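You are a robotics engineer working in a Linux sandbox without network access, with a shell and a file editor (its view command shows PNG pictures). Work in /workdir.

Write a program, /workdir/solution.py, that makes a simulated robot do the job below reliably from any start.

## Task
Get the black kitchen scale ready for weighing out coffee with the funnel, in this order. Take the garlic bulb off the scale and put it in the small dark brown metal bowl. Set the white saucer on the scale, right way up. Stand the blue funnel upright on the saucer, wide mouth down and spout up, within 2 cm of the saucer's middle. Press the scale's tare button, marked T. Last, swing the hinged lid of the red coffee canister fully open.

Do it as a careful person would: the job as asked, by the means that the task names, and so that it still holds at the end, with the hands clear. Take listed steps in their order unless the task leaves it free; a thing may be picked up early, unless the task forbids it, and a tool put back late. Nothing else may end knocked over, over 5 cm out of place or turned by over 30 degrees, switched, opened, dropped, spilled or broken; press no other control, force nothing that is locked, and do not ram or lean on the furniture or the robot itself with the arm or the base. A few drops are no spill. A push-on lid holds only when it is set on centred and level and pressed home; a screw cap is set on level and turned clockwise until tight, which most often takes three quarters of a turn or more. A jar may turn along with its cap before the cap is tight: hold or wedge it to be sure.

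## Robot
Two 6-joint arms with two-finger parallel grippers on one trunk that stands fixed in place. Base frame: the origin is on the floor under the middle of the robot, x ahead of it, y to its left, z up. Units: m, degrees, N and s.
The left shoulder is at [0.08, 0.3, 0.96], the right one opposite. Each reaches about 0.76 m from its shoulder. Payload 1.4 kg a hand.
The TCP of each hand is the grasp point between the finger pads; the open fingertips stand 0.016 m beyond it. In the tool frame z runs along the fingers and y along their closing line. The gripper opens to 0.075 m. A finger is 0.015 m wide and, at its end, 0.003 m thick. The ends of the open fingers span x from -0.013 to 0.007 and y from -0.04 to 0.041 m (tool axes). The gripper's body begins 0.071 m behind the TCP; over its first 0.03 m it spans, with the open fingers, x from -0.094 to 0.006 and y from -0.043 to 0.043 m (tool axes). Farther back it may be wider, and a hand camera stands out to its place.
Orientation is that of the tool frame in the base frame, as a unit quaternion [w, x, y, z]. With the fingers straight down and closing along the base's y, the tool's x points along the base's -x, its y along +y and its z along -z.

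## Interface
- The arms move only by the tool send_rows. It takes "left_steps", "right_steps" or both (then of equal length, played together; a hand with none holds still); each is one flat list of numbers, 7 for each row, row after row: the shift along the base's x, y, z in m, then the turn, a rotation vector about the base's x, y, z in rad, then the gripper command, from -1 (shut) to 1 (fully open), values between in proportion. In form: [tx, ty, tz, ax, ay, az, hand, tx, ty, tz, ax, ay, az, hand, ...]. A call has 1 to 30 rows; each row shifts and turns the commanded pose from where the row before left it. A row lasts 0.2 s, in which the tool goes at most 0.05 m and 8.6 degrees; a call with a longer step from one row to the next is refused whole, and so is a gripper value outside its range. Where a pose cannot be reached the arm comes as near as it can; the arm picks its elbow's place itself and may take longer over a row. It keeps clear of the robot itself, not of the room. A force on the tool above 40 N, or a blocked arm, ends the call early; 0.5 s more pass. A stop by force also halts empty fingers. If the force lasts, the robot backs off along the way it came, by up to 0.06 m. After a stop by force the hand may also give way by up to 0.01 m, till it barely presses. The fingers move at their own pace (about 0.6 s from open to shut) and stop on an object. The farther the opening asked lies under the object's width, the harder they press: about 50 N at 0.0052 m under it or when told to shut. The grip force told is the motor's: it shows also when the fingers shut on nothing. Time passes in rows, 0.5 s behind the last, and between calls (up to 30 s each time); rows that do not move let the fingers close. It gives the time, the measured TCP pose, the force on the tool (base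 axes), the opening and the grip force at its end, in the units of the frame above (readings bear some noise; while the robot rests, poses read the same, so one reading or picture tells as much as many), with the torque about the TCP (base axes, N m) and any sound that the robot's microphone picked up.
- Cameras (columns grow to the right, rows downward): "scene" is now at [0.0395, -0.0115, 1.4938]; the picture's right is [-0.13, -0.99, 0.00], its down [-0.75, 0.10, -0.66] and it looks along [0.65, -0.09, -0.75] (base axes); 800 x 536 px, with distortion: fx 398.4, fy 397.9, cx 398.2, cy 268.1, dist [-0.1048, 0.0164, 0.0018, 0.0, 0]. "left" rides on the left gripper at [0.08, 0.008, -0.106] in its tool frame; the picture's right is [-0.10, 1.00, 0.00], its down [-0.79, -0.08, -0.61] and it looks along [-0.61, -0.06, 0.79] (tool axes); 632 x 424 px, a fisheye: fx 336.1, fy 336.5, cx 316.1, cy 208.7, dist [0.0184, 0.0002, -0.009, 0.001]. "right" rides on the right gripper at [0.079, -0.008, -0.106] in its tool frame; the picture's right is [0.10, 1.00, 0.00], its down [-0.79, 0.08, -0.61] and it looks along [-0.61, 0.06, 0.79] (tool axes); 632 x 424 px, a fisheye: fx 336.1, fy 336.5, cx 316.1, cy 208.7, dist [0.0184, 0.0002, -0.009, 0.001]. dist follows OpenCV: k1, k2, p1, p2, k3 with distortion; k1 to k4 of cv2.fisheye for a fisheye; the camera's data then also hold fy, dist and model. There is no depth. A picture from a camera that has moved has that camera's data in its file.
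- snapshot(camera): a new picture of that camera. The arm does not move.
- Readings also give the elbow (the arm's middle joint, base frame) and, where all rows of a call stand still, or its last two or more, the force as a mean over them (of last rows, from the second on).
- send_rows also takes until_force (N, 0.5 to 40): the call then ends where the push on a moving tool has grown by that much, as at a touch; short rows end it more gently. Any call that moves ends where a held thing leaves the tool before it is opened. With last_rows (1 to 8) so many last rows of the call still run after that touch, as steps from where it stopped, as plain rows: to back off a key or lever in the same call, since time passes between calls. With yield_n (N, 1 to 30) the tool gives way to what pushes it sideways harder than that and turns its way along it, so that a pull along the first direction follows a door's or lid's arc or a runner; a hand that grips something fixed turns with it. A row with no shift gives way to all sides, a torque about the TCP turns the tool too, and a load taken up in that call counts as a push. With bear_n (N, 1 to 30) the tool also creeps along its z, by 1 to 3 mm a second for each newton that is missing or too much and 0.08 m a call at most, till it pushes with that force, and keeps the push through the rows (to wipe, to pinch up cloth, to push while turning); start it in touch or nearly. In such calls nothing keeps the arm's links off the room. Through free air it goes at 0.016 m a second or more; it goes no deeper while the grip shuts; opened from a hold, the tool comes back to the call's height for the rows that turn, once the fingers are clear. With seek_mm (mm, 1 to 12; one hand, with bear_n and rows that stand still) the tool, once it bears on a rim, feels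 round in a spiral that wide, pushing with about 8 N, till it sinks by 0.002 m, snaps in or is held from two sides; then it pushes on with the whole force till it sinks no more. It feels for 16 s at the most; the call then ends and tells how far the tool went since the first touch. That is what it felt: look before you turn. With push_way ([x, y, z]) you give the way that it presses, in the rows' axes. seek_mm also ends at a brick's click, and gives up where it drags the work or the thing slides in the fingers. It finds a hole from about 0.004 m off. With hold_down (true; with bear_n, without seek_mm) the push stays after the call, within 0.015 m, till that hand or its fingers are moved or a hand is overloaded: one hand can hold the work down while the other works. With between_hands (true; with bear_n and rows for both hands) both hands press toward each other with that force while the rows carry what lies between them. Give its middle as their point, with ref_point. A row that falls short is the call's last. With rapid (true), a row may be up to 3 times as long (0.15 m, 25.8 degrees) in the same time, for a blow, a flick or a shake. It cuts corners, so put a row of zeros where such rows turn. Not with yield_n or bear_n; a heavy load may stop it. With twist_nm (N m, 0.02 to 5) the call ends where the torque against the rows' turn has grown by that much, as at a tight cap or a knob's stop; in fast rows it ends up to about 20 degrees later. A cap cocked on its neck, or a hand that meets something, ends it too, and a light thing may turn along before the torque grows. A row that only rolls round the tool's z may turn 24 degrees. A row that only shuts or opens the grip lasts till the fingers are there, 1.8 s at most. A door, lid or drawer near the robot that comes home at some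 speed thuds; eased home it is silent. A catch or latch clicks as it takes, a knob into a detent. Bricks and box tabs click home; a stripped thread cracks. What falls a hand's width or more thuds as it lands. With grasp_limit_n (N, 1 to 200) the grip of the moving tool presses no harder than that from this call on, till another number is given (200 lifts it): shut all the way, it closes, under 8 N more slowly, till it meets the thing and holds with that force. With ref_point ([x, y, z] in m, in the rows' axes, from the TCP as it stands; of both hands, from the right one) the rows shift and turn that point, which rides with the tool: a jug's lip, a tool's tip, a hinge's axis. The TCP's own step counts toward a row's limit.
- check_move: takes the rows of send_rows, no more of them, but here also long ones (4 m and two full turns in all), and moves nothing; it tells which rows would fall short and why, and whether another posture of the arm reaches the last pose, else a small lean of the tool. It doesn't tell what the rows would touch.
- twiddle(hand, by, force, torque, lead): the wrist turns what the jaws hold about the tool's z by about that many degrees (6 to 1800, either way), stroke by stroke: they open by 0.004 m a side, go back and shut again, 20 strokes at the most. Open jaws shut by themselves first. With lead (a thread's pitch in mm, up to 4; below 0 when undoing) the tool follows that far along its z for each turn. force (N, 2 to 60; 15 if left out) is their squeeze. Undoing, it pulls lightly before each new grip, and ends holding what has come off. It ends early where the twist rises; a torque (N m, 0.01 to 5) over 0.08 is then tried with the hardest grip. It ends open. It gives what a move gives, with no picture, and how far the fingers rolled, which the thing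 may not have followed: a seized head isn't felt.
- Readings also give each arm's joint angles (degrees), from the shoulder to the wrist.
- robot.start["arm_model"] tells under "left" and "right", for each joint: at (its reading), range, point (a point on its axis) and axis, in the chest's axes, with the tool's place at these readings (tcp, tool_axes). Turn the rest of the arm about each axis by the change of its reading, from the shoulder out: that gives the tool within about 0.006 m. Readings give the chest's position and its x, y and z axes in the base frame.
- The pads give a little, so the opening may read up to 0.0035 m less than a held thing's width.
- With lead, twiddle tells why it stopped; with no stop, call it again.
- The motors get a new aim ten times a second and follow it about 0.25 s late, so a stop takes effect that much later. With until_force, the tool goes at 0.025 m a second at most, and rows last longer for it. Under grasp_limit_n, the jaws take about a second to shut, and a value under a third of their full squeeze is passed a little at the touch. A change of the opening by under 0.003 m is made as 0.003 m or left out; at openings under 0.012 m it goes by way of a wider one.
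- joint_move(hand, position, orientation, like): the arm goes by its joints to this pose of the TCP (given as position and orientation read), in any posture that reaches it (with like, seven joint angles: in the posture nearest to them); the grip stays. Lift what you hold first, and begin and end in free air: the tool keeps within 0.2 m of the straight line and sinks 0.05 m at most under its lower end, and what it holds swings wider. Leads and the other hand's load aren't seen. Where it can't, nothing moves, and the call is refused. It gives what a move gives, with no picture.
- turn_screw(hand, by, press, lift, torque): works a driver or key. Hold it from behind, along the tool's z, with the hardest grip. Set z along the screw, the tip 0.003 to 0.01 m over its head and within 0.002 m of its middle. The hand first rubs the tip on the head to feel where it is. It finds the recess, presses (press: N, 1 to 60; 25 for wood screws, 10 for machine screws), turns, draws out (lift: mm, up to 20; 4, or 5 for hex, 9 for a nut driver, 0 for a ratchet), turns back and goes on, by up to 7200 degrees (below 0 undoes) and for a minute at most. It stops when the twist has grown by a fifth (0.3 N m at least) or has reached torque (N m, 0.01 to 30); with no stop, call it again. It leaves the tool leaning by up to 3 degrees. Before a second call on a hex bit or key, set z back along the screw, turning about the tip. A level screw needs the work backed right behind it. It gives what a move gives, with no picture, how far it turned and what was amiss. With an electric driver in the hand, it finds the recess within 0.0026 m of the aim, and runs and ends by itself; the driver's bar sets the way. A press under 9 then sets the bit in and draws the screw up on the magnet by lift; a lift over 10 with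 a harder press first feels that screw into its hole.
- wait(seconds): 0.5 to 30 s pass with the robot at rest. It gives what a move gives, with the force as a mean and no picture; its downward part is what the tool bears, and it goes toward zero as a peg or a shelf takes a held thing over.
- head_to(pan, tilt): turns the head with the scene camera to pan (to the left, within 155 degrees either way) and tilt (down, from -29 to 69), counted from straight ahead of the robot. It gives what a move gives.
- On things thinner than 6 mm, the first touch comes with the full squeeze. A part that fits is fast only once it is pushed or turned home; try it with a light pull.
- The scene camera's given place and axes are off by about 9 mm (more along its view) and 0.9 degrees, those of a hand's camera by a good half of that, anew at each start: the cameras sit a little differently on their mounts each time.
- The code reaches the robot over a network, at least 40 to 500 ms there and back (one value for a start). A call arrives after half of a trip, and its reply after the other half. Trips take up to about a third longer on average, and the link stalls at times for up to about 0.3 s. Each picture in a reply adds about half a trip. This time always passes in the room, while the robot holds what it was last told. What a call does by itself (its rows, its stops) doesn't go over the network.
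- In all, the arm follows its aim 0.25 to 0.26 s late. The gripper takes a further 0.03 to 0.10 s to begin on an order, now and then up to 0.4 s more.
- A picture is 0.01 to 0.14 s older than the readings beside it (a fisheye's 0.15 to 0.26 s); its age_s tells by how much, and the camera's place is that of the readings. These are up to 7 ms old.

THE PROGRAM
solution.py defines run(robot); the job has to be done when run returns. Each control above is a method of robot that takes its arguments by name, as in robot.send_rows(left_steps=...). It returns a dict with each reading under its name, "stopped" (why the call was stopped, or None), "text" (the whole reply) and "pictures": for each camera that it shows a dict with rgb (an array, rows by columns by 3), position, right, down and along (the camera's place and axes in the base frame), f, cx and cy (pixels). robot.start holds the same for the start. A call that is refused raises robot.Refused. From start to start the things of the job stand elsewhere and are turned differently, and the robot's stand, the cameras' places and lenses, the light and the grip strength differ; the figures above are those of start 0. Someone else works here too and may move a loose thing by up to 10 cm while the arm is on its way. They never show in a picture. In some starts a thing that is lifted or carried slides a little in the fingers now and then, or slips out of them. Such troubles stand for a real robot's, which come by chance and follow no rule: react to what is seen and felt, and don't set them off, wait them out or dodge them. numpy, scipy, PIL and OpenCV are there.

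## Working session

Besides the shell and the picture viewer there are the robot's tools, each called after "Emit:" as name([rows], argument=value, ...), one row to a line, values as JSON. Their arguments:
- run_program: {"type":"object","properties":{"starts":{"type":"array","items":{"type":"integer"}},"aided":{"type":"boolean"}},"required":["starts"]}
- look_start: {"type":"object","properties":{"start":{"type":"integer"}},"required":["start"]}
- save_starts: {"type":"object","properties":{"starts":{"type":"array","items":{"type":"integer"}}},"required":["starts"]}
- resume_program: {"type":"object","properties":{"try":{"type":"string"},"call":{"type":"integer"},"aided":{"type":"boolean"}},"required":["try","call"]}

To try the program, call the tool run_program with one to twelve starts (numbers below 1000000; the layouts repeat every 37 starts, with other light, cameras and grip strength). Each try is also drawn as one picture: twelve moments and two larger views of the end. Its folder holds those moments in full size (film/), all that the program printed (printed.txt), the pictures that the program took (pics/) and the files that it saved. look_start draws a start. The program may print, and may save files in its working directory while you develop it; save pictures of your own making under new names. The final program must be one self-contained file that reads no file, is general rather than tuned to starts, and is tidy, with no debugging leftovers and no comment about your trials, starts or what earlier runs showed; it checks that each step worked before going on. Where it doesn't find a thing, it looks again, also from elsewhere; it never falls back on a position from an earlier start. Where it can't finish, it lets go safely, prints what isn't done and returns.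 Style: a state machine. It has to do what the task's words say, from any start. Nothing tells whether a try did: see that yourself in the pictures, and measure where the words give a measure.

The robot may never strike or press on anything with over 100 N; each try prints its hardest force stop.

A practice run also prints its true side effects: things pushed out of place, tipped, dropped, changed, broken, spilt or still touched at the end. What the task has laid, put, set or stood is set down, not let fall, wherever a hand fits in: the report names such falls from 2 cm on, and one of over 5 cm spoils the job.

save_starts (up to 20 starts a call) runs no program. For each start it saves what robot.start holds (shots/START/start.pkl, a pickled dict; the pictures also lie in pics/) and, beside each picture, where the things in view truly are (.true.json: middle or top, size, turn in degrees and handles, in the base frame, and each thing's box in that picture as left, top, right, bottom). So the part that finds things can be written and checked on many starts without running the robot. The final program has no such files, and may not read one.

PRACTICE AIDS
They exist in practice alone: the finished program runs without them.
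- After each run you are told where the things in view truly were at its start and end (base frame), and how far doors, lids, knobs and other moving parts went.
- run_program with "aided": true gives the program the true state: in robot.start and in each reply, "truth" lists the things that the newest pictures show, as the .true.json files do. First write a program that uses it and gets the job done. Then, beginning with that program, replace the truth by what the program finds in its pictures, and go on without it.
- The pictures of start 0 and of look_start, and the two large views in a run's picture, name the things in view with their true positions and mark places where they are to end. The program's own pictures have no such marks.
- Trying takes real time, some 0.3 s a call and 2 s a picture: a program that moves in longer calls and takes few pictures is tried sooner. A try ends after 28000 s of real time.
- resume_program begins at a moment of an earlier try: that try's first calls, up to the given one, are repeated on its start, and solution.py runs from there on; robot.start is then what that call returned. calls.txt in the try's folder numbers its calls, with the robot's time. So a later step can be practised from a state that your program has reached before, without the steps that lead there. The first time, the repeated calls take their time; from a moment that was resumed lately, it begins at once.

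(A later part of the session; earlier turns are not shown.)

Emit:
run_program(starts=[7,2,38], aided=true)

```text
start 7: the program ran to its end; ended at 0 s after 0 calls; force stops 0; side effects: none; picture: runs/012_start7/film.png
truly, at the start (base frame, m): garlic middle [0.493, 0.042, 0.936], turned 162.0 degrees; copper bowl middle [0.369, -0.187, 0.93], turned -42.0 degrees; saucer middle [0.371, 0.219, 0.911], turned 108.0 degrees; kitchen scale pan top [0.498, 0.0, 0.918], turned -90.0 degrees; funnel middle [0.574, -0.219, 0.962], turned -90.0 degrees; kitchen scale tare button middle [0.394, -0.055, 0.919], slid to -0.0 (shut 0.0, open 0.002); coffee canister lid middle [0.558, 0.2, 0.989], turned to -0.0 degrees (shut 0.0, open 105.0); matches box middle [0.58, -0.34, 0.915], turned -90.0 degrees; strainer middle [0.5, -0.423, 1.291], turned -90.0 degrees; wooden spoon middle [0.747, -0.198, 1.05], turned -162.0 degrees; coffee canister middle [0.56, 0.2, 0.942], turned -90.0 degrees; tea strainer middle [0.67, -0.434, 1.279], turned -90.0 degrees; kitchen scale middle [0.48, 0.0, 0.909], turned -90.0 degrees; spoon crock middle [0.795, -0.2, 0.975], turned -90.0 degrees; utensil unit top drawer middle [0.544, -0.215, 0.719], slid to 0.0 (shut 0.0, open 0.43); wooden spoon middle [0.801, -0.273, 1.089], turned -147.0 degrees
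truly, at the end (base frame, m): garlic middle [0.493, 0.042, 0.936], turned 162.0 degrees; copper bowl middle [0.369, -0.187, 0.93], turned -42.0 degrees; saucer middle [0.371, 0.219, 0.911], turned 108.0 degrees; kitchen scale pan top [0.498, 0.0, 0.918], turned -90.0 degrees; funnel middle [0.574, -0.219, 0.962], turned -90.0 degrees; kitchen scale tare button middle [0.394, -0.055, 0.919], slid to -0.0 (shut 0.0, open 0.002); coffee canister lid middle [0.558, 0.2, 0.989], turned to -0.0 degrees (shut 0.0, open 105.0); matches box middle [0.58, -0.34, 0.915], turned -90.0 degrees; strainer middle [0.5, -0.423, 1.291], turned -90.0 degrees; wooden spoon middle [0.747, -0.198, 1.05], turned -162.0 degrees; coffee canister middle [0.56, 0.2, 0.942], turned -90.0 degrees; tea strainer middle [0.67, -0.434, 1.279], turned -90.0 degrees; kitchen scale middle [0.48, 0.0, 0.909], turned -90.0 degrees; spoon crock middle [0.795, -0.2, 0.975], turned -90.0 degrees; utensil unit top drawer middle [0.544, -0.215, 0.719], slid to 0.0 (shut 0.0, open 0.43); wooden spoon middle [0.801, -0.273, 1.089], turned -147.0 degrees
truly, parts that move: kitchen scale tare button slides from 0 (shut) to 2 (open) mm: -0 at the start, -0 to -0 on the way, -0 at the end; coffee canister lid turns from 0 (shut) to 105 (open) degrees: -0 at the start, -0 to -0 on the way, -0 at the end; utensil unit top drawer slides from 0 (shut) to 430 (open) mm: 0 at the start, 0 to 0 on the way, 0 at the end

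start 2: the program ran to its end; ended at 47 s after 38 calls; force stops 0; side effects: none; picture: runs/012_start2/film.png
truly, at the start (base frame, m): garlic middle [0.632, 0.006, 0.936], turned -103.0 degrees; copper bowl middle [0.453, -0.265, 0.93], turned -108.0 degrees; saucer middle [0.46, 0.276, 0.911], turned -4.0 degrees; kitchen scale pan top [0.598, 0.0, 0.918], turned -90.0 degrees; funnel middle [0.629, -0.199, 0.962], turned -90.0 degrees; kitchen scale tare button middle [0.494, -0.055, 0.919], slid to -0.0 (shut 0.0, open 0.002); coffee canister lid middle [0.658, 0.2, 0.989], turned to -0.0 degrees (shut 0.0, open 105.0); front right gas knob middle [0.56, 0.55, 0.919], turned to 0.0 degrees (shut 0.0, open 180.0); coffee canister middle [0.66, 0.2, 0.942], turned -90.0 degrees; matches box middle [0.68, -0.34, 0.915], turned -90.0 degrees; utensil unit top drawer middle [0.644, -0.215, 0.719], slid to 0.0 (shut 0.0, open 0.43); back right gas knob middle [0.56, 0.613, 0.919], turned to 0.0 degrees (shut 0.0, open 180.0); kitchen scale middle [0.58, 0.0, 0.909], turned -90.0 degrees
truly, at the end (base frame, m): garlic middle [0.632, 0.006, 0.936], turned -103.0 degrees; copper bowl middle [0.453, -0.265, 0.93], turned -108.0 degrees; saucer middle [0.46, 0.276, 0.911], turned -4.0 degrees; kitchen scale pan top [0.598, 0.0, 0.918], turned -90.0 degrees; funnel middle [0.629, -0.199, 0.962], turned -90.0 degrees; kitchen scale tare button middle [0.494, -0.055, 0.919], slid to -0.0 (shut 0.0, open 0.002); coffee canister lid middle [0.649, 0.202, 0.989], turned to -0.0 degrees (shut 0.0, open 105.0); coffee canister middle [0.651, 0.202, 0.942], turned -90.0 degrees; kitchen scale middle [0.58, 0.0, 0.909], turned -90.0 degrees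; spatula middle [0.842, 0.246, 1.027], turned -141.0 degrees; spatula middle [0.833, 0.186, 1.039], turned -126.0 degrees; silicone pot grip middle [0.35, -0.542, 1.051], turned -90.0 degrees; utensil caddy middle [0.876, 0.217, 0.97], turned -90.0 degrees; serving spoon middle [0.889, 0.261, 1.035], turned -156.0 degrees; kettle whistle middle [0.811, 0.416, 1.069], turned to -0.0 degrees (shut 0.0, open 70.0); serving spoon middle [0.886, 0.18, 1.023], turned -147.0 degrees
truly, parts that move: kitchen scale tare button slides from 0 (shut) to 2 (open) mm: -0 at the start, -0 to -0 on the way, -0 at the end; coffee canister lid turns from 0 (shut) to 105 (open) degrees: -0 at the start, -0 to -0 on the way, -0 at the end; front right gas knob turns from 0 (shut) to 180 (open) degrees: 0 at the start, 0 to 0 on the way, 0 at the end; utensil unit top drawer slides from 0 (shut) to 430 (open) mm: 0 at the start, 0 to 0 on the way, 0 at the end; back right gas knob turns from 0 (shut) to 180 (open) degrees: 0 at the start, 0 to 0 on the way, 0 at the end; kettle whistle turns from 0 (shut) to 70 (open) degrees: -0 at the start, -0 to -0 on the way, -0 at the end; oven function knob turns from 0 (shut) to 120 (open) degrees: 0 at the start, 0 to 0 on the way, 0 at the end

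start 38: the program ran to its end; ended at 50 s after 38 calls; force stops 0; side effects: none; picture: runs/012_start38/film.png
truly, at the start (base frame, m): garlic middle [0.638, -0.026, 0.936], turned 109.0 degrees; copper bowl middle [0.505, -0.315, 0.93], turned -76.0 degrees; saucer middle [0.48, 0.245, 0.911], turned -112.0 degrees; kitchen scale pan top [0.598, 0.0, 0.918], turned -90.0 degrees; funnel middle [0.674, -0.181, 0.962], turned -90.0 degrees; kitchen scale tare button middle [0.494, -0.055, 0.919], slid to -0.0 (shut 0.0, open 0.002); coffee canister lid middle [0.658, 0.2, 0.989], turned to -0.0 degrees (shut 0.0, open 105.0); silicone pot grip middle [0.35, -0.542, 1.051], turned -90.0 degrees; front right gas knob middle [0.56, 0.55, 0.919], turned to 0.0 degrees (shut 0.0, open 180.0); coffee canister middle [0.66, 0.2, 0.942], turned -90.0 degrees; matches box middle [0.68, -0.34, 0.915], turned -90.0 degrees; utensil unit top drawer middle [0.644, -0.215, 0.719], slid to 0.0 (shut 0.0, open 0.43); back right gas knob middle [0.56, 0.613, 0.919], turned to 0.0 degrees (shut 0.0, open 180.0); kitchen scale middle [0.58, 0.0, 0.909], turned -90.0 degrees
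truly, at the end (base frame, m): garlic middle [0.638, -0.026, 0.936], turned 109.0 degrees; copper bowl middle [0.505, -0.315, 0.93], turned -76.0 degrees; saucer middle [0.48, 0.245, 0.911], turned -112.0 degrees; kitchen scale pan top [0.598, 0.0, 0.918], turned -90.0 degrees; funnel middle [0.674, -0.181, 0.962], turned -90.0 degrees; kitchen scale tare button middle [0.494, -0.055, 0.919], slid to -0.0 (shut 0.0, open 0.002); coffee canister lid middle [0.649, 0.202, 0.989], turned to -0.0 degrees (shut 0.0, open 105.0); coffee canister middle [0.651, 0.202, 0.942], turned -90.0 degrees; kitchen scale middle [0.58, 0.0, 0.909], turned -90.0 degrees; spatula middle [0.842, 0.246, 1.027], turned -141.0 degrees; spatula middle [0.833, 0.186, 1.039], turned -126.0 degrees; silicone pot grip middle [0.35, -0.542, 1.051], turned -90.0 degrees; utensil caddy middle [0.876, 0.217, 0.97], turned -90.0 degrees; serving spoon middle [0.889, 0.261, 1.035], turned -156.0 degrees; kettle whistle middle [0.811, 0.416, 1.069], turned to -0.0 degrees (shut 0.0, open 70.0); serving spoon middle [0.886, 0.18, 1.023], turned -147.0 degrees
truly, parts that move: kitchen scale tare button slides from 0 (shut) to 2 (open) mm: -0 at the start, -0 to -0 on the way, -0 at the end; coffee canister lid turns from 0 (shut) to 105 (open) degrees: -0 at the start, -0 to 0.1 on the way, -0 at the end; front right gas knob turns from 0 (shut) to 180 (open) degrees: 0 at the start, 0 to 0 on the way, 0 at the end; utensil unit top drawer slides from 0 (shut) to 430 (open) mm: 0 at the start, 0 to 0 on the way, 0 at the end; back right gas knob turns from 0 (shut) to 180 (open) degrees: 0 at the start, 0 to 0 on the way, 0 at the end; kettle whistle turns from 0 (shut) to 70 (open) degrees: -0 at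 the start, -0 to -0 on the way, -0 at the end
```

```bash
cd /workdir; for d in runs/012*; do echo $d; grep -E "LIFT|^can|Error|Setback" $d/debug.txt | cut -c1-170; done
```

```text
runs/012_start2
LIFT [ 0.1 -0.2 -3.4] lead [2.1 1.  5.5] [-2.5, 0.1, -1.7] can [0.66, 0.2, 0.942] 0 lid -0.0 [[0.61, 0.2, 0.988]]
LIFT [-0.2  0.1 -1.2] lead [1.3 0.7 9.3] [-0.3, -0.3, -2.1] can [0.66, 0.2, 0.942] 0 lid -0.0 [[0.61, 0.2, 0.988]]
LIFT [-0.8 -0.3  6.9] lead [1.  1.  7.3] [1.3, -0.9, -2.2] can [0.66, 0.2, 0.942] 0 lid -0.0 [[0.61, 0.2, 0.988]]
LIFT [-1.5  0.1  8.9] lead [ 0.6  0.6 11.4] [2.3, -0.7, -3.8] can [0.66, 0.2, 0.942] 0 lid 0.0 [[0.61, 0.2, 0.988]]
LIFT [-2.7 -0.  10.5] lead [ 0.6  0.8 15.8] [3.8, -0.5, -3.7] can [0.659, 0.2, 0.943] 1 lid 0.0 [[0.609, 0.2, 0.989]]
LIFT [-3.9 -0.6 14.5] lead [ 0.7  1.3 17.9] [2.0, -0.6, -3.9] can [0.656, 0.201, 0.944] 3 lid 0.0 [[0.609, 0.2, 0.993]]
LIFT [-4.7  0.6 20.3] lead [ 0.5  0.1 18.2] [1.9, -0.9, -3.8] can [0.652, 0.201, 0.947] 6 lid 0.0 [[0.608, 0.201, 0.998]]
can [0.651, 0.202, 0.942] 0 lid -0.0 [[0.601, 0.202, 0.988]]
runs/012_start38
LIFT [ 0.2 -0.1 -4.5] lead [1.3 0.4 6.4] [0.4, -0.7, -2.8] can [0.66, 0.2, 0.942] 0 lid -0.0 [[0.61, 0.2, 0.988]]
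LIFT [-0.3 -0.3  2.7] lead [0.7 0.5 5.3] [1.4, -1.3, -3.7] can [0.66, 0.2, 0.942] 0 lid -0.0 [[0.61, 0.2, 0.988]]
LIFT [-0.9  0.3  8. ] lead [ 0.3 -0.1  6.1] [0.1, 0.6, -2.4] can [0.66, 0.2, 0.942] 0 lid -0.0 [[0.61, 0.2, 0.988]]
LIFT [-1.6  0.4  9.9] lead [ 0.  -0.3 10.2] [2.0, -0.4, -3.0] can [0.66, 0.2, 0.942] 0 lid 0.0 [[0.61, 0.2, 0.988]]
LIFT [-2.5  0.3 10.4] lead [-0.2 -0.1 15.8] [1.7, -1.8, -4.0] can [0.659, 0.2, 0.943] 0 lid 0.1 [[0.609, 0.2, 0.989]]
LIFT [-3.5  0.3 14.2] lead [-0.3 -0.2 18.1] [2.1, -0.6, -3.5] can [0.657, 0.201, 0.944] 2 lid 0.1 [[0.609, 0.2, 0.992]]
LIFT [-4.6  0.2 20.5] lead [-0.2 -0.1 17.9] [2.3, -0.4, -3.8] can [0.653, 0.201, 0.946] 6 lid 0.1 [[0.608, 0.201, 0.997]]
can [0.651, 0.202, 0.942] 0 lid -0.0 [[0.601, 0.202, 0.988]]
runs/012_start7
TypeError: 'numpy.float64' object is not iterable
```

```bash
cd /workdir && ls && ls src dev runs | head -100 && wc -l src/*.py && cat src/p1_geometry.py
```

```text
dev
pics
runs
shots
solution.py
src
start0
summ.py
dev:
__pycache__
build.sh
cam.py
core.py
dbg.sh
devjob.py
exp_all1.py
fit.py
kin.py
loc.pkl
loc2.pkl
mo.py
mont.py
rec13.pkl
rp.py
t1.py
t10.py
t11.py
t12.py
t13.py
t14.py
t15.py
t16.py
t2.py
t3.py
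t4.py
t5.py
t6.py
t7.py
t8.py
t9.py
tune.py
viz.py
w0.pkl
xlib.py

runs:
003_start0
004_start0
004_start1
004_start4
005_start0
005_start1
006_start0
007_start0
008_start1
009_start1
010_start1
011_start1
012_start2
012_start38
012_start7

src:
p1_geometry.py
p2_camera.py
p3_world.py
p4_motion.py
p5_job.py
  248 src/p1_geometry.py
  151 src/p2_camera.py
  289 src/p3_world.py
  161 src/p4_motion.py
  201 src/p5_job.py
 1050 total
"""Get a kitchen scale ready for weighing out coffee with a funnel.

Every picture is compared with shape models of the things and of the fingers. One Kalman
filter turns the edges found into the things' poses and into the errors of the arms and
cameras. The arms are steered by these corrected poses, and a state machine takes the steps
in order, checks each in a new picture and repeats what did not hold.
"""
import collections
import functools
import itertools

import cv2
import numpy as np
from scipy.ndimage import map_coordinates
from scipy.spatial import ConvexHull
from scipy.spatial.transform import Rotation

SIDES = ("left", "right")
UP = np.array([0.0, 0.0, 1.0])
DEG = np.pi / 180

# Measures in metres. A thing's own origin is the middle of its foot.
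COUNTER = 0.90
WORK_AREA = ((0.25, 0.90), (-0.50, 0.50))
SCALE_SIZE = (0.2205, 0.17, 0.018)
PAN = np.array([0.018, 0.0, 0.018])
DISPLAY = np.array([-0.085, -0.001, 0.018])
DISPLAY_SIZE = (0.025, 0.061)
TARE = np.array([-0.086, -0.055, 0.021])
HINGE = np.array([0.042, 0.0, 0.087])
LID_OPEN = 105 * DEG
FULL_OPENING = 0.075
FINGERTIP = np.array([0.002, 0.0, 0.016])


# ---------------------------------------------------------------- geometry

def unit(v):
    return v / (np.linalg.norm(v, axis=-1, keepdims=True) + 1e-12)


def turn(vector):
    return cv2.Rodrigues(np.asarray(vector, float))[0]


def turn_vector(matrix):
    return Rotation.from_matrix(matrix).as_rotvec()


def attitude(heading, tilt, roll=0.0):
    """Tool axes for fingers that lean by `tilt` from straight down toward `heading`."""
    down = np.diag([-1.0, 1.0, -1.0])
    return turn(heading * UP) @ turn([0, -tilt, 0]) @ down @ turn(roll * UP)


class Pose:
    """A rigid placement. J, if given, is its shift and turn per unit of the filter's state."""

    def __init__(self, p=(0, 0, 0), R=np.eye(3), J=None):
        self.p, self.R, self.J = np.array(p, float), R, J

    def __call__(self, points):
        return np.asarray(points) @ self.R.T + self.p

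    def local(self, points):
        return (np.asarray(points) - self.p) @ self.R

    def __matmul__(self, other):
        p, J = self(other.p), None
        if self.J is not None:
            J = self.J.copy()
            J[:3] += np.cross(J[3:].T, p - self.p).T
        return Pose(p, self.R @ other.R, J)

    def inverse(self):
        return Pose(-self.p @ self.R, self.R.T)

    def shifted(self, shift):
        return Pose(self.p + shift, self.R)

    def step_to(self, other):
        return np.r_[other.p - self.p, turn_vector(other.R @ self.R.T)]

    def stepped(self, step):
        return Pose(self.p + step[:3], turn(step[3:]) @ self.R)

    def lean(self):
        return np.arccos(np.clip(self.R[2, 2], -1, 1))


def circle(radius, z, x=0.0, n=48):
    a = np.arange(n) * 2 * np.pi / n
    return np.c_[x + radius * np.cos(a), radius * np.sin(a), np.full(n, z)]


def lathe(*profile, x=0.0):
    return np.vstack([circle(radius, z, x) for radius, z in profile])


def box(xs, ys, zs):
    return np.array(list(itertools.product(xs, ys, zs)), float)


def slab(length, width, corner, zs):
    ring = circle(corner, 0.0, n=24) @ turn(7.5 * DEG * UP).T
    ring[:, :2] += np.sign(ring[:, :2]) * [length / 2 - corner, width / 2 - corner]
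    return np.vstack([ring + z * UP for z in zs])


# ---------------------------------------------------------------- shape models

class Solid:
    """A convex part. With a cue, its silhouette is looked for; it always hides and obstructs."""

    def __init__(self, points, cue=None, rough=0.0003, edge_where=None):
        self.points, self.cue, self.rough, self.edge_where = points, cue, rough, edge_where
        self.hull = ConvexHull(points)
        self.planes = np.unique(self.hull.equations.round(6), axis=0)
        self.middle = points.mean(0)
        self.radius = np.linalg.norm(points - self.middle, axis=1).max()

    def skin(self):
        """Points all over the surface, about a centimetre apart, corners included."""
        corners = self.points[self.hull.simplices]
        edges = [corners + share * (np.roll(corners, 1, 1) - corners)
                 for share in np.linspace(0.1, 0.9, 9)]
        points = np.vstack([self.points, np.reshape(edges, (-1, 3))])
        cells = np.rint(points / [0.01, 0.01, 0.008])
        return points[np.unique(cells, axis=0, return_index=True)[1]]

    def outline(self, eye, step):
        """Silhouette points from `eye`, about `step` radians apart, with tangent and outward."""
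        ahead = unit(self.middle - eye)
        side = unit(np.cross(ahead, [0.011, 0.023, 1.0]))
        rays = self.points - eye
        depth = np.maximum(rays @ ahead, 1e-3)
        flat = np.c_[rays @ side, rays @ np.cross(ahead, side)] / depth[:, None]
        loop = cv2.convexHull((1000 * flat).astype(np.float32), returnPoints=False).ravel()
        loop = np.r_[loop, loop[0]]
        run = np.r_[0, np.cumsum(np.linalg.norm(np.diff(flat[loop], axis=0), axis=1))]
        at = np.arange(0, run[-1], max(step, run[-1] / 90))
        i = np.clip(np.searchsorted(run, at, "right") - 1, 0, len(loop) - 2)
        share = (at - run[i]) / np.maximum(run[i + 1] - run[i], 1e-9)
        chord = self.points[loop[i + 1]] - self.points[loop[i]]
        points = self.points[loop[i]] + chord * share[:, None]
        outward = unit(np.cross(chord, points - eye))
        outward *= np.sign(np.sum(outward * (points - self.middle), 1))[:, None]
        keep = slice(None) if self.edge_where is None else self.edge_where(points)
        return points[keep], unit(chord)[keep], outward[keep]

    def gap(self, points):
        """The least distance of the points from the surface, below zero inside."""
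        near = points[np.linalg.norm(points - self.middle, axis=1) < self.radius + 0.07]
        return (near @ self.planes[:, :3].T + self.planes[:, 3]).max(1).min(initial=0.07)

    def entry(self, eye, points, grow):
        """Share of the way from `eye` to each point at which the ray enters; inf if it misses."""
        rate = (points - eye) @ self.planes[:, :3].T
        start = self.planes[:, :3] @ eye + self.planes[:, 3] - grow
        t = -start / np.where(abs(rate) < 1e-12, 1e-12, rate)
        enter = np.where(rate < 0, t, 0.0).max(1)
        leave = np.where(rate >= 0, t, np.inf).min(1)
        return np.where(enter < leave, enter, np.inf)


class Marking:
    """A line or a border on a surface, seen only from the side that it faces."""

    def __init__(self, points, outward, facing, cue, rough=0.0003, grazing=0.2):
        self.points, self.cue, self.rough, self.grazing = points, cue, rough, grazing
        self.outward = np.broadcast_to(outward, points.shape)
        self.facing = np.broadcast_to(facing, points.shape)

    def outline(self, eye, step):
        keep = np.sum(self.facing * unit(eye - self.points), 1) > self.grazing
        return self.points[keep], np.cross(self.facing, self.outward)[keep], self.outward[keep]


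def display_border():
    points, outward = [], []
    for axis, sign in itertools.product((0, 1), (-1, 1)):
        out, along = sign * np.eye(3)[axis], np.eye(3)[1 - axis]
        for share in np.linspace(-0.42, 0.42, 10 - 4 * axis):
            points.append(DISPLAY + out * DISPLAY_SIZE[axis] / 2
                          + along * share * DISPLAY_SIZE[1 - axis])
            outward.append(out)
    return Marking(np.array(points), np.array(outward), UP, "bright")


def saucer_rings():
    """The saucer's edge and the blue line inside it."""
    radial, slope = circle(1.0, 0.0, n=72), 20 * DEG
    return [Marking(circle(0.0701, 0.021, n=72), radial, UP, "pale", rough=0.001, grazing=0.08),
            Marking(circle(0.0642, 0.0212, n=72), radial * np.cos(slope) + UP * np.sin(slope),
                    UP * np.cos(slope) - radial * np.sin(slope), "line", grazing=0.3)]


def label_ends():
    points, outward, facing = [], [], []
    for sign, z in itertools.product((-1, 1), np.linspace(0.042, 0.06, 6)):
        radial = turn(sign * 43 * DEG * UP) @ [-1.0, 0.0, 0.0]
        points.append(0.0402 * radial + z * UP)
        outward.append(sign * np.cross(UP, radial))
        facing.append(radial)
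    return Marking(np.array(points), np.array(outward), np.array(facing), "bright")


def finger(sign):
    """One finger, from the middle of its pad, in the tool's axes."""
    def part(corners, **more):
        return Solid(np.array(corners) * [1, sign, 1], **more)

    tip = [(x, y, 0.016) for x in (0.0067, -0.0046) for y in (0, 0.0029)]
    pad = [(0.0043, 0, 0), (0.0043, 0.0073, 0), (-0.0183, 0, 0)]
    waist = [(0.0085, 0, -0.03), (0.0085, 0.0126, -0.03), (-0.0468, 0.0022, -0.03)]
    root = [(x, y, z) for x in (0.009, -0.094) for y in (0.002, 0.023) for z in (-0.062, -0.07)]
    return [part(tip + pad, cue="dark", edge_where=lambda p: p[:, 2] > 0.0005),
            part(pad + waist, cue="dark", edge_where=lambda p: abs(p[:, 2] + 0.013) < 0.0125),
            part(waist + root + [(-0.05, 0.016, -0.035)])]


SHAPES = {
    "scale": [Solid(slab(*SCALE_SIZE[:2], 0.022, (0.0135, 0.018)), "dark",
                    edge_where=lambda p: p[:, 2] > 0.0178),
              Solid(slab(0.20, 0.15, 0.02, (0.0, 0.0135))), display_border()],
    "canister": [Solid(lathe((0.0395, 0.0015), (0.0395, 0.085)), "red"), label_ends()],
    "lid": [Solid(lathe((0.0412, -0.002), (0.0412, 0.0068), x=-HINGE[0]), "red"),
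            Solid(box((-0.098, -0.08), (-0.012, 0.012), (-0.001, 0.003)))],
    "funnel": [Solid(lathe((0.0555, 0.0), (0.0555, 0.0072), (0.0083, 0.0725)), "blue"),
               Solid(lathe((0.0083, 0.0725), (0.0057, 0.125)), "blue")],
    "saucer": [Solid(lathe((0.038, 0.0), (0.07, 0.019))), *saucer_rings()],
    "bowl": [Solid(lathe((0.0256, 0.0), (0.0419, 0.027), (0.0489, 0.06)), "dark", rough=0.0012,
                   edge_where=lambda p: p[:, 2] > 0.012)],
    "garlic": [Solid(lathe((0.017, 0.0), (0.022, 0.008), (0.018, 0.025), (0.008, 0.033)),
                     "cream", rough=0.003)],
}
COLOURS = {
    "scale": lambda red, green, blue: abs(red - blue) < 25,
    "funnel": lambda red, green, blue: blue > red + 20,
    "bowl": lambda red, green, blue: red < 85 and blue < 0.88 * red,
    "garlic": lambda red, green, blue: red > 80 and 0.75 * red < blue < 0.96 * red,
}
FINGERS = {1: finger(1), -1: finger(-1)}
PALM = [Solid(box((-0.094, 0.006), (-0.043, 0.043), (-0.085, -0.071))),
        Solid(lathe((0.033, -0.19), (0.033, -0.085), x=-0.044))]
CAMERA_CASE = [Solid(box((-0.013, 0.013), (-0.013, 0.013), (-0.027, 0.0)))]
CAMERA_STALK = [Solid(box((-0.01, 0.08), (-0.014, 0.014), (-0.132, -0.112)))]
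```

```bash
cd /workdir && cat src/p2_camera.py
```

```text
# ---------------------------------------------------------------- pictures

def camera_pose(data):
    u, _, v = np.linalg.svd(np.array([data["right"], data["down"], data["along"]], float).T)
    return Pose(data["position"], u @ v)


class Picture:
    """One picture with its lens and with the camera's pose as the robot tells it."""

    def __init__(self, camera, data):
        self.camera, self.told = camera, camera_pose(data)
        self.focal = np.array([data["f"], data.get("fy", data["f"])], float)
        self.centre = np.array([data["cx"], data["cy"]], float)
        self.dist = np.array(data.get("dist", np.zeros(5)), float)
        self.fisheye = data.get("model") == "fisheye"
        self.rgb = self.balanced(np.asarray(data["rgb"], np.float32)[..., :3])
        self.size = np.array(self.rgb.shape[1::-1])
        red, green, blue = cv2.split(cv2.GaussianBlur(self.rgb, (0, 0), 0.7))
        self.cues = {"red": red - np.maximum(green, blue) - abs(green - blue),
                     "blue": blue - 1.35 * red, "bright": green, "dark": -red,
                     "line": 2 * red - blue, "pale": blue + np.clip(blue - red, -10, 100),
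                     "cream": 0.6 * green + 2 * np.clip(red - blue, -15, 20)}

    @staticmethod
    def balanced(rgb):
        """Take the colour cast out: most of a kitchen is grey."""
        sample = rgb[::4, ::4].reshape(-1, 3)
        high, low = sample.max(1), sample.min(1)
        grey = sample[(low > 50) & (high < 245) & (high < 1.35 * low)]
        if len(grey) < 200:
            return rgb
        return rgb / np.median(grey / grey.mean(1, keepdims=True), axis=0).astype(np.float32)

    def pixels(self, local):
        """Where points, given in the camera's axes, show."""
        k = self.dist
        if self.fisheye:
            off = np.hypot(local[..., 0], local[..., 1]) + 1e-12
            angle = np.arctan2(off, local[..., 2])
            bent = angle * np.polyval([*k[3::-1], 1], np.minimum(angle, 1.4) ** 2)
            flat = local[..., :2] * (bent / off)[..., None]
        else:
            x, y = np.moveaxis(local[..., :2] / np.maximum(local[..., 2:], 1e-3), -1, 0)
            r2 = np.minimum(x * x + y * y, 2.5)
            gain = np.polyval([k[4], k[1], k[0], 1], r2)
            flat = np.stack([x * gain + 2 * k[2] * x * y + k[3] * (r2 + 2 * x * x),
                             y * gain + 2 * k[3] * x * y + k[2] * (r2 + 2 * y * y)], -1)
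        return flat * self.focal + self.centre

    def ray(self, pixel):
        """The direction, in the camera's axes, that shows at a pixel."""
        ray = UP.copy()
        for _ in range(40):
            ray[:2] += (pixel - self.pixels(ray)) / self.focal
        return unit(ray)

    def inside(self, pixels, margin=3):
        return np.all((pixels > margin) & (pixels < self.size - 1 - margin), -1)

    def sample(self, cue, pixels):
        return map_coordinates(self.cues[cue], [pixels[..., 1], pixels[..., 0]],
                               order=1, mode="nearest")

    def find_edges(self, cue, pixels, normals, reach):
        """How far out along each normal the best edge lies, and whether there is one."""
        steps = np.arange(-reach - 2.5, reach + 2.6, 0.5)
        line = pixels[:, None] + normals[:, None] * steps[:, None]
        side = (normals[:, ::-1] * [-1, 1])[:, None]
        profile = sum(self.sample(cue, line + k * side) for k in (-1, 0, 1)) / 3
        if cue == "line":
            flank = np.minimum(profile[:, :-8], profile[:, 8:])
            score = 2 * (0.5 * flank + 0.25 * (profile[:, :-8] + profile[:, 8:]) - profile[:, 4:-4])
        else:
            score = profile[:, 2:-6] - profile[:, 6:-2]
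        steps = steps[4:-4]
        best = np.argmax(score * (1 - 0.4 * (steps / (reach + 0.5)) ** 2), 1)
        found = (best > 0) & (best < len(steps) - 1)
        best = np.clip(best, 1, len(steps) - 2)
        before, peak, after = (score[np.arange(len(best)), best + k] for k in (-1, 0, 1))
        fine = 0.5 * (before - after) / np.minimum(before - 2 * peak + after, -1e-6)
        return steps[best] + 0.5 * np.clip(fine, -1, 1), found & (peak > 13)

    def has_colour(self, name, pixels):
        """Whether these pixels, on the whole, have the colour of the named thing."""
        if name not in COLOURS or not len(pixels):
            return True
        x, y = np.clip(np.rint(pixels).astype(int), 0, self.size - 1).T
        return COLOURS[name](*np.median(self.rgb[y, x], axis=0))

    def best_shift(self, traces, reach):
        """The shift in the picture at which outlines fit best, and the share that fits there."""
        grid = np.arange(-reach, reach + 1, 2)
        shifts = np.array(list(itertools.product(grid, grid)))

        def level(cue, pixels):
            at = np.clip(np.rint(pixels).astype(int) + shifts[:, None], 0, self.size - 1)
            return self.cues[cue][at[..., 1], at[..., 0]]

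        fits = []
        for trace in traces:
            cue, at, out = trace.part.cue, trace.pixels, trace.normals
            inner, outer = level(cue, at - 3.5 * out), level(cue, at + 3.5 * out)
            if cue == "line":
                line = np.min([level(cue, at + k * out) for k in (-1, 0, 1)], axis=0)
                fits.append(np.clip((inner - line) / 35, 0, 1)
                            * (abs(level(cue, at - 7 * out) - inner) < 12))
            else:
                fits.append(np.clip((inner - outer) / 55, -0.5, 1))
        fit = np.hstack(fits).mean(1)
        return shifts[np.argmax(fit)], fit.max()


class Trace:
    """The part of one outline that a picture should show."""

    def __init__(self, name, part, pose, picture, camera, blockers):
        self.name, self.part = name, part
        eye = pose.local(camera.p)
        local, tangent, outward = part.outline(eye, 3 / picture.focal[0])
        points = pose(local)
        keep = picture.inside(picture.pixels(camera.local(points)))
        for owner, solid, place in blockers:
            if solid is part or not keep.any():
                continue
            own = owner == name
            entry = solid.entry(place.local(camera.p), place.local(points[keep]),
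                                0.0004 if own else 0.002)
            if own and solid.cue == part.cue:
                keep[keep] = np.isinf(entry)
            elif not own:
                keep[keep] = entry > 1 - 0.012 / np.linalg.norm(points[keep] - camera.p, axis=1)
        self.local, points = local[keep], points[keep]
        self.pixels = picture.pixels(camera.local(points))
        slopes = np.stack([picture.pixels(camera.local(points + 1e-5 * axis)) - self.pixels
                           for axis in np.eye(3)], -1) / 1e-5
        along = np.einsum("nij,nj->ni", slopes, tangent[keep] @ pose.R.T)
        out = np.einsum("nij,nj->ni", slopes, outward[keep] @ pose.R.T)
        self.normals = unit(along[:, ::-1] * [-1, 1])
        self.normals *= np.sign(np.sum(self.normals * out, 1))[:, None]
        push = np.einsum("ni,nij->nj", self.normals, slopes)
        self.sigma = np.hypot(0.4, part.rough * np.linalg.norm(push, axis=1))
        self.rows = sum(sign * np.c_[push, np.cross(points - frame.p, push)] @ frame.J
                        for sign, frame in ((1, pose), (-1, camera)))


def traces_of(name, parts, pose, picture, camera, blockers):
    traces = [Trace(name, part, pose, picture, camera, blockers) for part in parts if part.cue]
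    return [trace for trace in traces if len(trace.pixels) > 1 and trace.sigma.mean() < 6]
```

```bash
cd /workdir && cat src/p3_world.py
```

```text
# ---------------------------------------------------------------- arms

class Chain:
    """An arm's joints, from the robot's own model."""

    MOVING = [0, 1, 3, 4, 5, 6]

    def __init__(self, start, side):
        model = start["arm_model"][side]
        chest = Pose(start["chest position"], np.array(start["chest axes"], float).T)
        self.at = np.array(model["at"])[self.MOVING] * DEG
        self.limits = np.array(model["range"])[self.MOVING] * DEG
        self.points = chest(np.array(model["point"])[self.MOVING])
        self.axes = unit(np.array(model["axis"], float)[self.MOVING] @ chest.R.T)
        self.tool = chest @ Pose(model["tcp"], np.array(model["tool_axes"], float).T)
        knuckle = box(*[(-0.036, 0.036)] * 3)
        self.links = {i: Solid(np.vstack([self.points[i] + knuckle, self.points[i + 1] + knuckle]))
                      for i in (1, 2, 3)}

    def frames(self, angles):
        """How the link behind each joint has moved from the model's posture."""
        frames = [Pose()]
        for point, axis, change in zip(self.points, self.axes, angles - self.at):
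            R = turn(axis * change)
            frames.append(frames[-1] @ Pose(point - R @ point, R))
        return frames[1:]

    def forward(self, angles):
        """The tool's pose, the joints' places, and the tool's twist per turn of each joint."""
        frames = self.frames(angles)
        points = np.array([frame(point) for frame, point in zip(frames, self.points)])
        axes = np.array([frame.R @ axis for frame, axis in zip(frames, self.axes)])
        tool = frames[-1] @ self.tool
        return tool, points, np.vstack([np.cross(axes, tool.p - points).T, axes.T])

    def solve(self, goal, angles):
        """Joint angles for a pose, searched from the given ones, and the distance left."""
        weight = np.array([1, 1, 1, 0.2, 0.2, 0.2])
        low, high = self.limits[:, 0] + 2 * DEG, self.limits[:, 1] - 2 * DEG
        low[2] = STRAIGHTEST_ELBOW
        for _ in range(25):
            tool, _, jacobian = self.forward(angles)
            miss = tool.step_to(goal) * weight
            if np.linalg.norm(miss) < 3e-4:
                break
            jacobian = jacobian * weight[:, None]
            change = jacobian.T @ np.linalg.solve(jacobian @ jacobian.T + 5e-5 * np.eye(6), miss)
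            angles = np.clip(angles + change / max(1, abs(change).max() / 0.4), low, high)
        return angles, np.linalg.norm(miss)

    def error_modes(self, angles):
        """The tool's twist per unit of: joint offsets, sag, foot offset, hand offset, play."""
        tool, points, jacobian = self.forward(angles)
        masses = [(1, 1.4, points[1:3].mean(0)), (2, 1.0, points[2:4].mean(0)),
                  (4, 0.8, points[4]), (5, 0.7, (points[5] + tool.p) / 2)]
        load = [sum(jacobian[3:, j] @ np.cross(at - points[j], -9.8 * mass * UP)
                    for last, mass, at in masses if last >= j) for j in range(6)]
        foot = np.eye(6)
        foot[:3, 3:] = np.cross(np.eye(3), tool.p - points[0]).T
        return np.hstack([jacobian, jacobian * load, foot, np.kron(np.eye(2), tool.R), np.eye(6)])


def spread(shift, degrees):
    return np.r_[np.broadcast_to(shift, 3), np.broadcast_to(degrees, 3) * DEG]


STRAIGHTEST_ELBOW = 24 * DEG
ARM_SPREAD = np.r_[np.full(6, 2.5 * DEG), np.array([0, 0.15, 0.25, 0.6, 0.6, 0.6]) * DEG,
                   spread(0.012, 0.8), spread(0.002, 0.5)]
PLAY_SPREAD = spread(0.0012, 0.25)


# ---------------------------------------------------------------- what is known

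class World:
    """The filter: poses of the things, errors of the arms and of the cameras."""

    def __init__(self, start):
        self.chains = {side: Chain(start, side) for side in SIDES}
        sizes = {name: 6 for name in [*SHAPES, "scene camera"]}
        for side in SIDES:
            sizes.update({side: len(ARM_SPREAD), side + " play": 6, side + " camera": 6})
        ends = np.cumsum(list(sizes.values()))
        self.slots = {name: slice(end - n, end) for (name, n), end in zip(sizes.items(), ends)}
        self.x, self.P = np.zeros(ends[-1]), np.zeros((ends[-1], ends[-1]))
        self.forget("scene camera", spread([0.005, 0.005, 0.012], 0.6))
        for side in SIDES:
            self.forget(side, ARM_SPREAD)
            self.forget(side + " play", PLAY_SPREAD)
            self.forget(side + " camera", spread([0.003, 0.003, 0.007], 0.35))
        self.places = {}
        self.readings = start
        self.pictured_at = {side: self.angles(side) for side in SIDES}
        self.mounts = {side: self.told_tool(side).inverse() @ camera_pose(start["pictures"][side])
                       for side in SIDES}

    def angles(self, side):
        return np.array(self.readings[side + "_joint angles"])[Chain.MOVING] * DEG

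    def opening(self, side):
        return self.readings[side + "_grip_width"]

    def told_tool(self, side):
        w, x, y, z = self.readings[side + "_orientation"]
        return Pose(self.readings[side + "_position"], Rotation.from_quat([x, y, z, w]).as_matrix())

    def error_jacobian(self, side, angles):
        J = np.zeros((6, len(self.x)))
        both = np.r_[self.slots[side], self.slots[side + " play"]]
        J[:, both] = self.chains[side].error_modes(angles)
        return J

    def tool(self, side):
        """Where a tool truly is."""
        J = self.error_jacobian(side, self.angles(side))
        pose = self.told_tool(side).stepped(J @ self.x)
        return Pose(pose.p, pose.R, J)

    def command_for(self, side, goal, angles):
        """The pose to be read when the tool is truly at `goal`, its joints, and the miss."""
        for _ in range(2):
            told = goal.stepped(-self.error_jacobian(side, angles) @ self.x)
            before = angles
            angles, miss = self.chains[side].solve(told, angles)
            if abs(angles - before).max() < 3 * DEG:
                break
        return told, angles, miss

    def forget(self, slot, sigma):
        s = self.slots[slot]
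        self.x[s], self.P[s, :], self.P[:, s] = 0, 0, 0
        self.loosen(slot, sigma)

    def loosen(self, slot, sigma):
        s = self.slots[slot]
        self.P[s, s] += np.diag(np.square(sigma))

    def put(self, name, pose, sigma, parent=None):
        """Take a thing to be at a pose: in the room, in a hand or on another thing."""
        self.places[name] = (parent, pose)
        self.forget(name, sigma)

    def drop(self, name):
        self.places.pop(name, None)

    def corrected(self, parent, rest, slot):
        s = self.slots[slot]
        pose = parent @ rest.stepped(self.x[s])
        pose.J = np.zeros((6, len(self.x))) if pose.J is None else pose.J
        pose.J[:, s] += np.kron(np.eye(2), parent.R)
        return pose

    def pose(self, name):
        parent, rest = self.places[name]
        frame = self.tool(parent) if parent in SIDES else self.pose(parent) if parent else Pose()
        return self.corrected(frame, rest, name)

    def held_by(self, side):
        return next((name for name, (parent, _) in self.places.items() if parent == side), None)

    def camera(self, picture):
        told, side = picture.told, picture.camera
        if side in SIDES:
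            told = self.tool(side) @ (self.told_tool(side).inverse() @ told)
        return self.corrected(told, Pose(), side + " camera")

    def hand(self, side, opening):
        """A hand's bodies: (name, parts, pose in the tool's axes)."""
        camera = self.mounts[side] @ Pose().stepped(self.x[self.slots[side + " camera"]])
        fingers = [(f"{side} finger {sign}", parts, Pose([0, sign * opening / 2, 0]))
                   for sign, parts in FINGERS.items()]
        return fingers + [(side, PALM, Pose()), (side + " camera", CAMERA_STALK, Pose()),
                          (side + " camera", CAMERA_CASE, camera)]

    def bodies(self, picture):
        """All that may show in a picture: (name, parts, pose)."""
        found = [(name, SHAPES[name], self.pose(name)) for name in self.places]
        for side in SIDES:
            tool, chain = self.tool(side), self.chains[side]
            found += [(name, parts, tool @ pose)
                      for name, parts, pose in self.hand(side, self.opening(side))
                      if name != picture.camera + " camera"]
            if side != picture.camera:
                frames = chain.frames(self.angles(side))
                found += [(side, [link], frames[i]) for i, link in chain.links.items()]
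        return found

    def traces(self, picture, names):
        camera, bodies = self.camera(picture), self.bodies(picture)
        family = {"lid": "canister"}
        blockers = [(family.get(name, name), part, pose) for name, parts, pose in bodies
                    for part in parts if isinstance(part, Solid)]
        return {name: traces_of(family.get(name, name), parts, pose, picture, camera, blockers)
                for name, parts, pose in bodies if name in names}

    def fit(self, picture, names, shifts):
        """Refine the state by the edges of the named bodies. Gives, for those in view, the
        share of their edge points that fit and the number of these points."""
        prior, P = self.x.copy(), self.P
        for round_, shrink in enumerate((1, 0.7, 0.45, 0.3, 0.15, 0.05, 0)):
            info, pull, shares = np.zeros_like(P), np.zeros_like(prior), {}
            for name, traces in self.traces(picture, names).items():
                fitting = []
                for trace in traces:
                    doubt = np.sqrt(np.einsum("ni,ij,nj->n", trace.rows, self.P, trace.rows).max())
                    reach = max(min(2.5 * doubt, 16 if shifts else 24) * shrink,
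                                2.5, 2.5 * trace.sigma.mean())
                    shift = shifts.get(name, np.zeros(2)) * (round_ == 0)
                    off, found = picture.find_edges(trace.part.cue, trace.pixels + shift,
                                                    trace.normals, reach)
                    inner = trace.pixels + shift + trace.normals * (off[:, None] - 3.5)
                    found &= picture.has_colour(name, inner[found])
                    weight = found / (1 + (off / np.maximum(1.5 * trace.sigma, reach / 4)) ** 2)
                    weight /= (trace.sigma ** 2 + (reach / 8) ** 2) * max(1, len(off) / 12)
                    off = off + trace.normals @ shift
                    info += trace.rows.T @ (trace.rows * weight[:, None])
                    pull += trace.rows.T @ (weight * (off + trace.rows @ (self.x - prior)))
                    fitting.extend(found & (abs(off) < np.maximum(1.5, 2.2 * trace.sigma)))
                if len(fitting) >= 10:
                    shares[name] = (np.mean(fitting), len(fitting))
            P = np.linalg.solve(np.eye(len(prior)) + self.P @ info, self.P)
            self.x = prior + P @ pull
        self.P = (P + P.T) / 2
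        return shares

    def observe(self, picture, names=None):
        """Learn from a picture. Tells for each thing if it is there: True, False or None."""
        names = set(self.places if names is None else names)
        for side in SIDES:
            angles, s = self.angles(side), self.slots[side + " play"]
            kept = np.exp(-abs(angles - self.pictured_at[side]).max() / (25 * DEG))
            self.pictured_at[side] = angles
            self.x[s] *= kept
            self.P[s, :] *= kept
            self.P[:, s] *= kept
            self.loosen(side + " play", PLAY_SPREAD * np.sqrt(1 - kept ** 2))
            if side == picture.camera and self.opening(side) > 0.06 and not self.held_by(side):
                names |= {f"{side} finger {sign}" for sign in FINGERS}
        shifts = {}
        for name, traces in self.traces(picture, names).items():
            doubt = max((np.einsum("ni,ij,nj->n", t.rows, self.P, t.rows).max() for t in traces),
                        default=0) ** 0.5
            if doubt > 6 and sum(len(t.pixels) for t in traces) >= 20:
                shift, fit = picture.best_shift(traces, int(min(3 * doubt, 60)))
                if fit > 0.45:
                    shifts[name] = shift
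        before, verdict = (self.x.copy(), self.P), dict.fromkeys(self.places)
        while names:
            shares = self.fit(picture, names, shifts)
            worst = min(shares, key=shares.get, default=None)
            if worst is not None and shares[worst][0] >= 0.5:
                verdict.update(dict.fromkeys(shares, True))
                break
            self.x, self.P = before[0].copy(), before[1]
            if worst is None:
                break
            names.remove(worst)
            verdict[worst] = False if shares[worst][1] >= 18 else None
        return verdict

    def guesses(self, picture, name, height):
        """The places in the work area where a thing's outline fits best: (fit, foot)."""
        camera, parts = self.camera(picture), SHAPES[name]
        still, found = np.zeros((6, len(self.x))), []
        for spot in itertools.product(*(np.arange(a, b + 0.01, 0.08) for a, b in WORK_AREA)):
            pose = Pose([*spot, height], J=still)
            own = [(name, part, pose) for part in parts if isinstance(part, Solid)]
            traces = traces_of(name, parts, pose, picture, camera, own)
            middle = camera.local(pose(parts[0].middle))
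            if sum(len(t.pixels) for t in traces) < 15 or middle[2] < 0.15:
                continue
            shift, fit = picture.best_shift(traces, int(0.05 * picture.focal[0] / middle[2]))
            ray = camera.R @ picture.ray(picture.pixels(middle) + shift)
            at = camera.p + ray * (height + parts[0].middle[2] - camera.p[2]) / ray[2]
            found.append((fit, np.r_[at[:2], height]))
        found.sort(key=lambda guess: -guess[0])
        return [(fit, at) for i, (fit, at) in enumerate(found) if fit > 0.5
                and all(np.linalg.norm(at - better) > 0.02 for _, better in found[:i])]

    def search(self, picture, name, height, sigma):
        """Look all over a picture for a thing whose foot is at a height; tell if it was found."""
        for _, at in self.guesses(picture, name, height)[:6]:
            self.put(name, Pose(at), sigma)
            if self.observe(picture, {name})[name]:
                return True
        self.drop(name)
        return False
```

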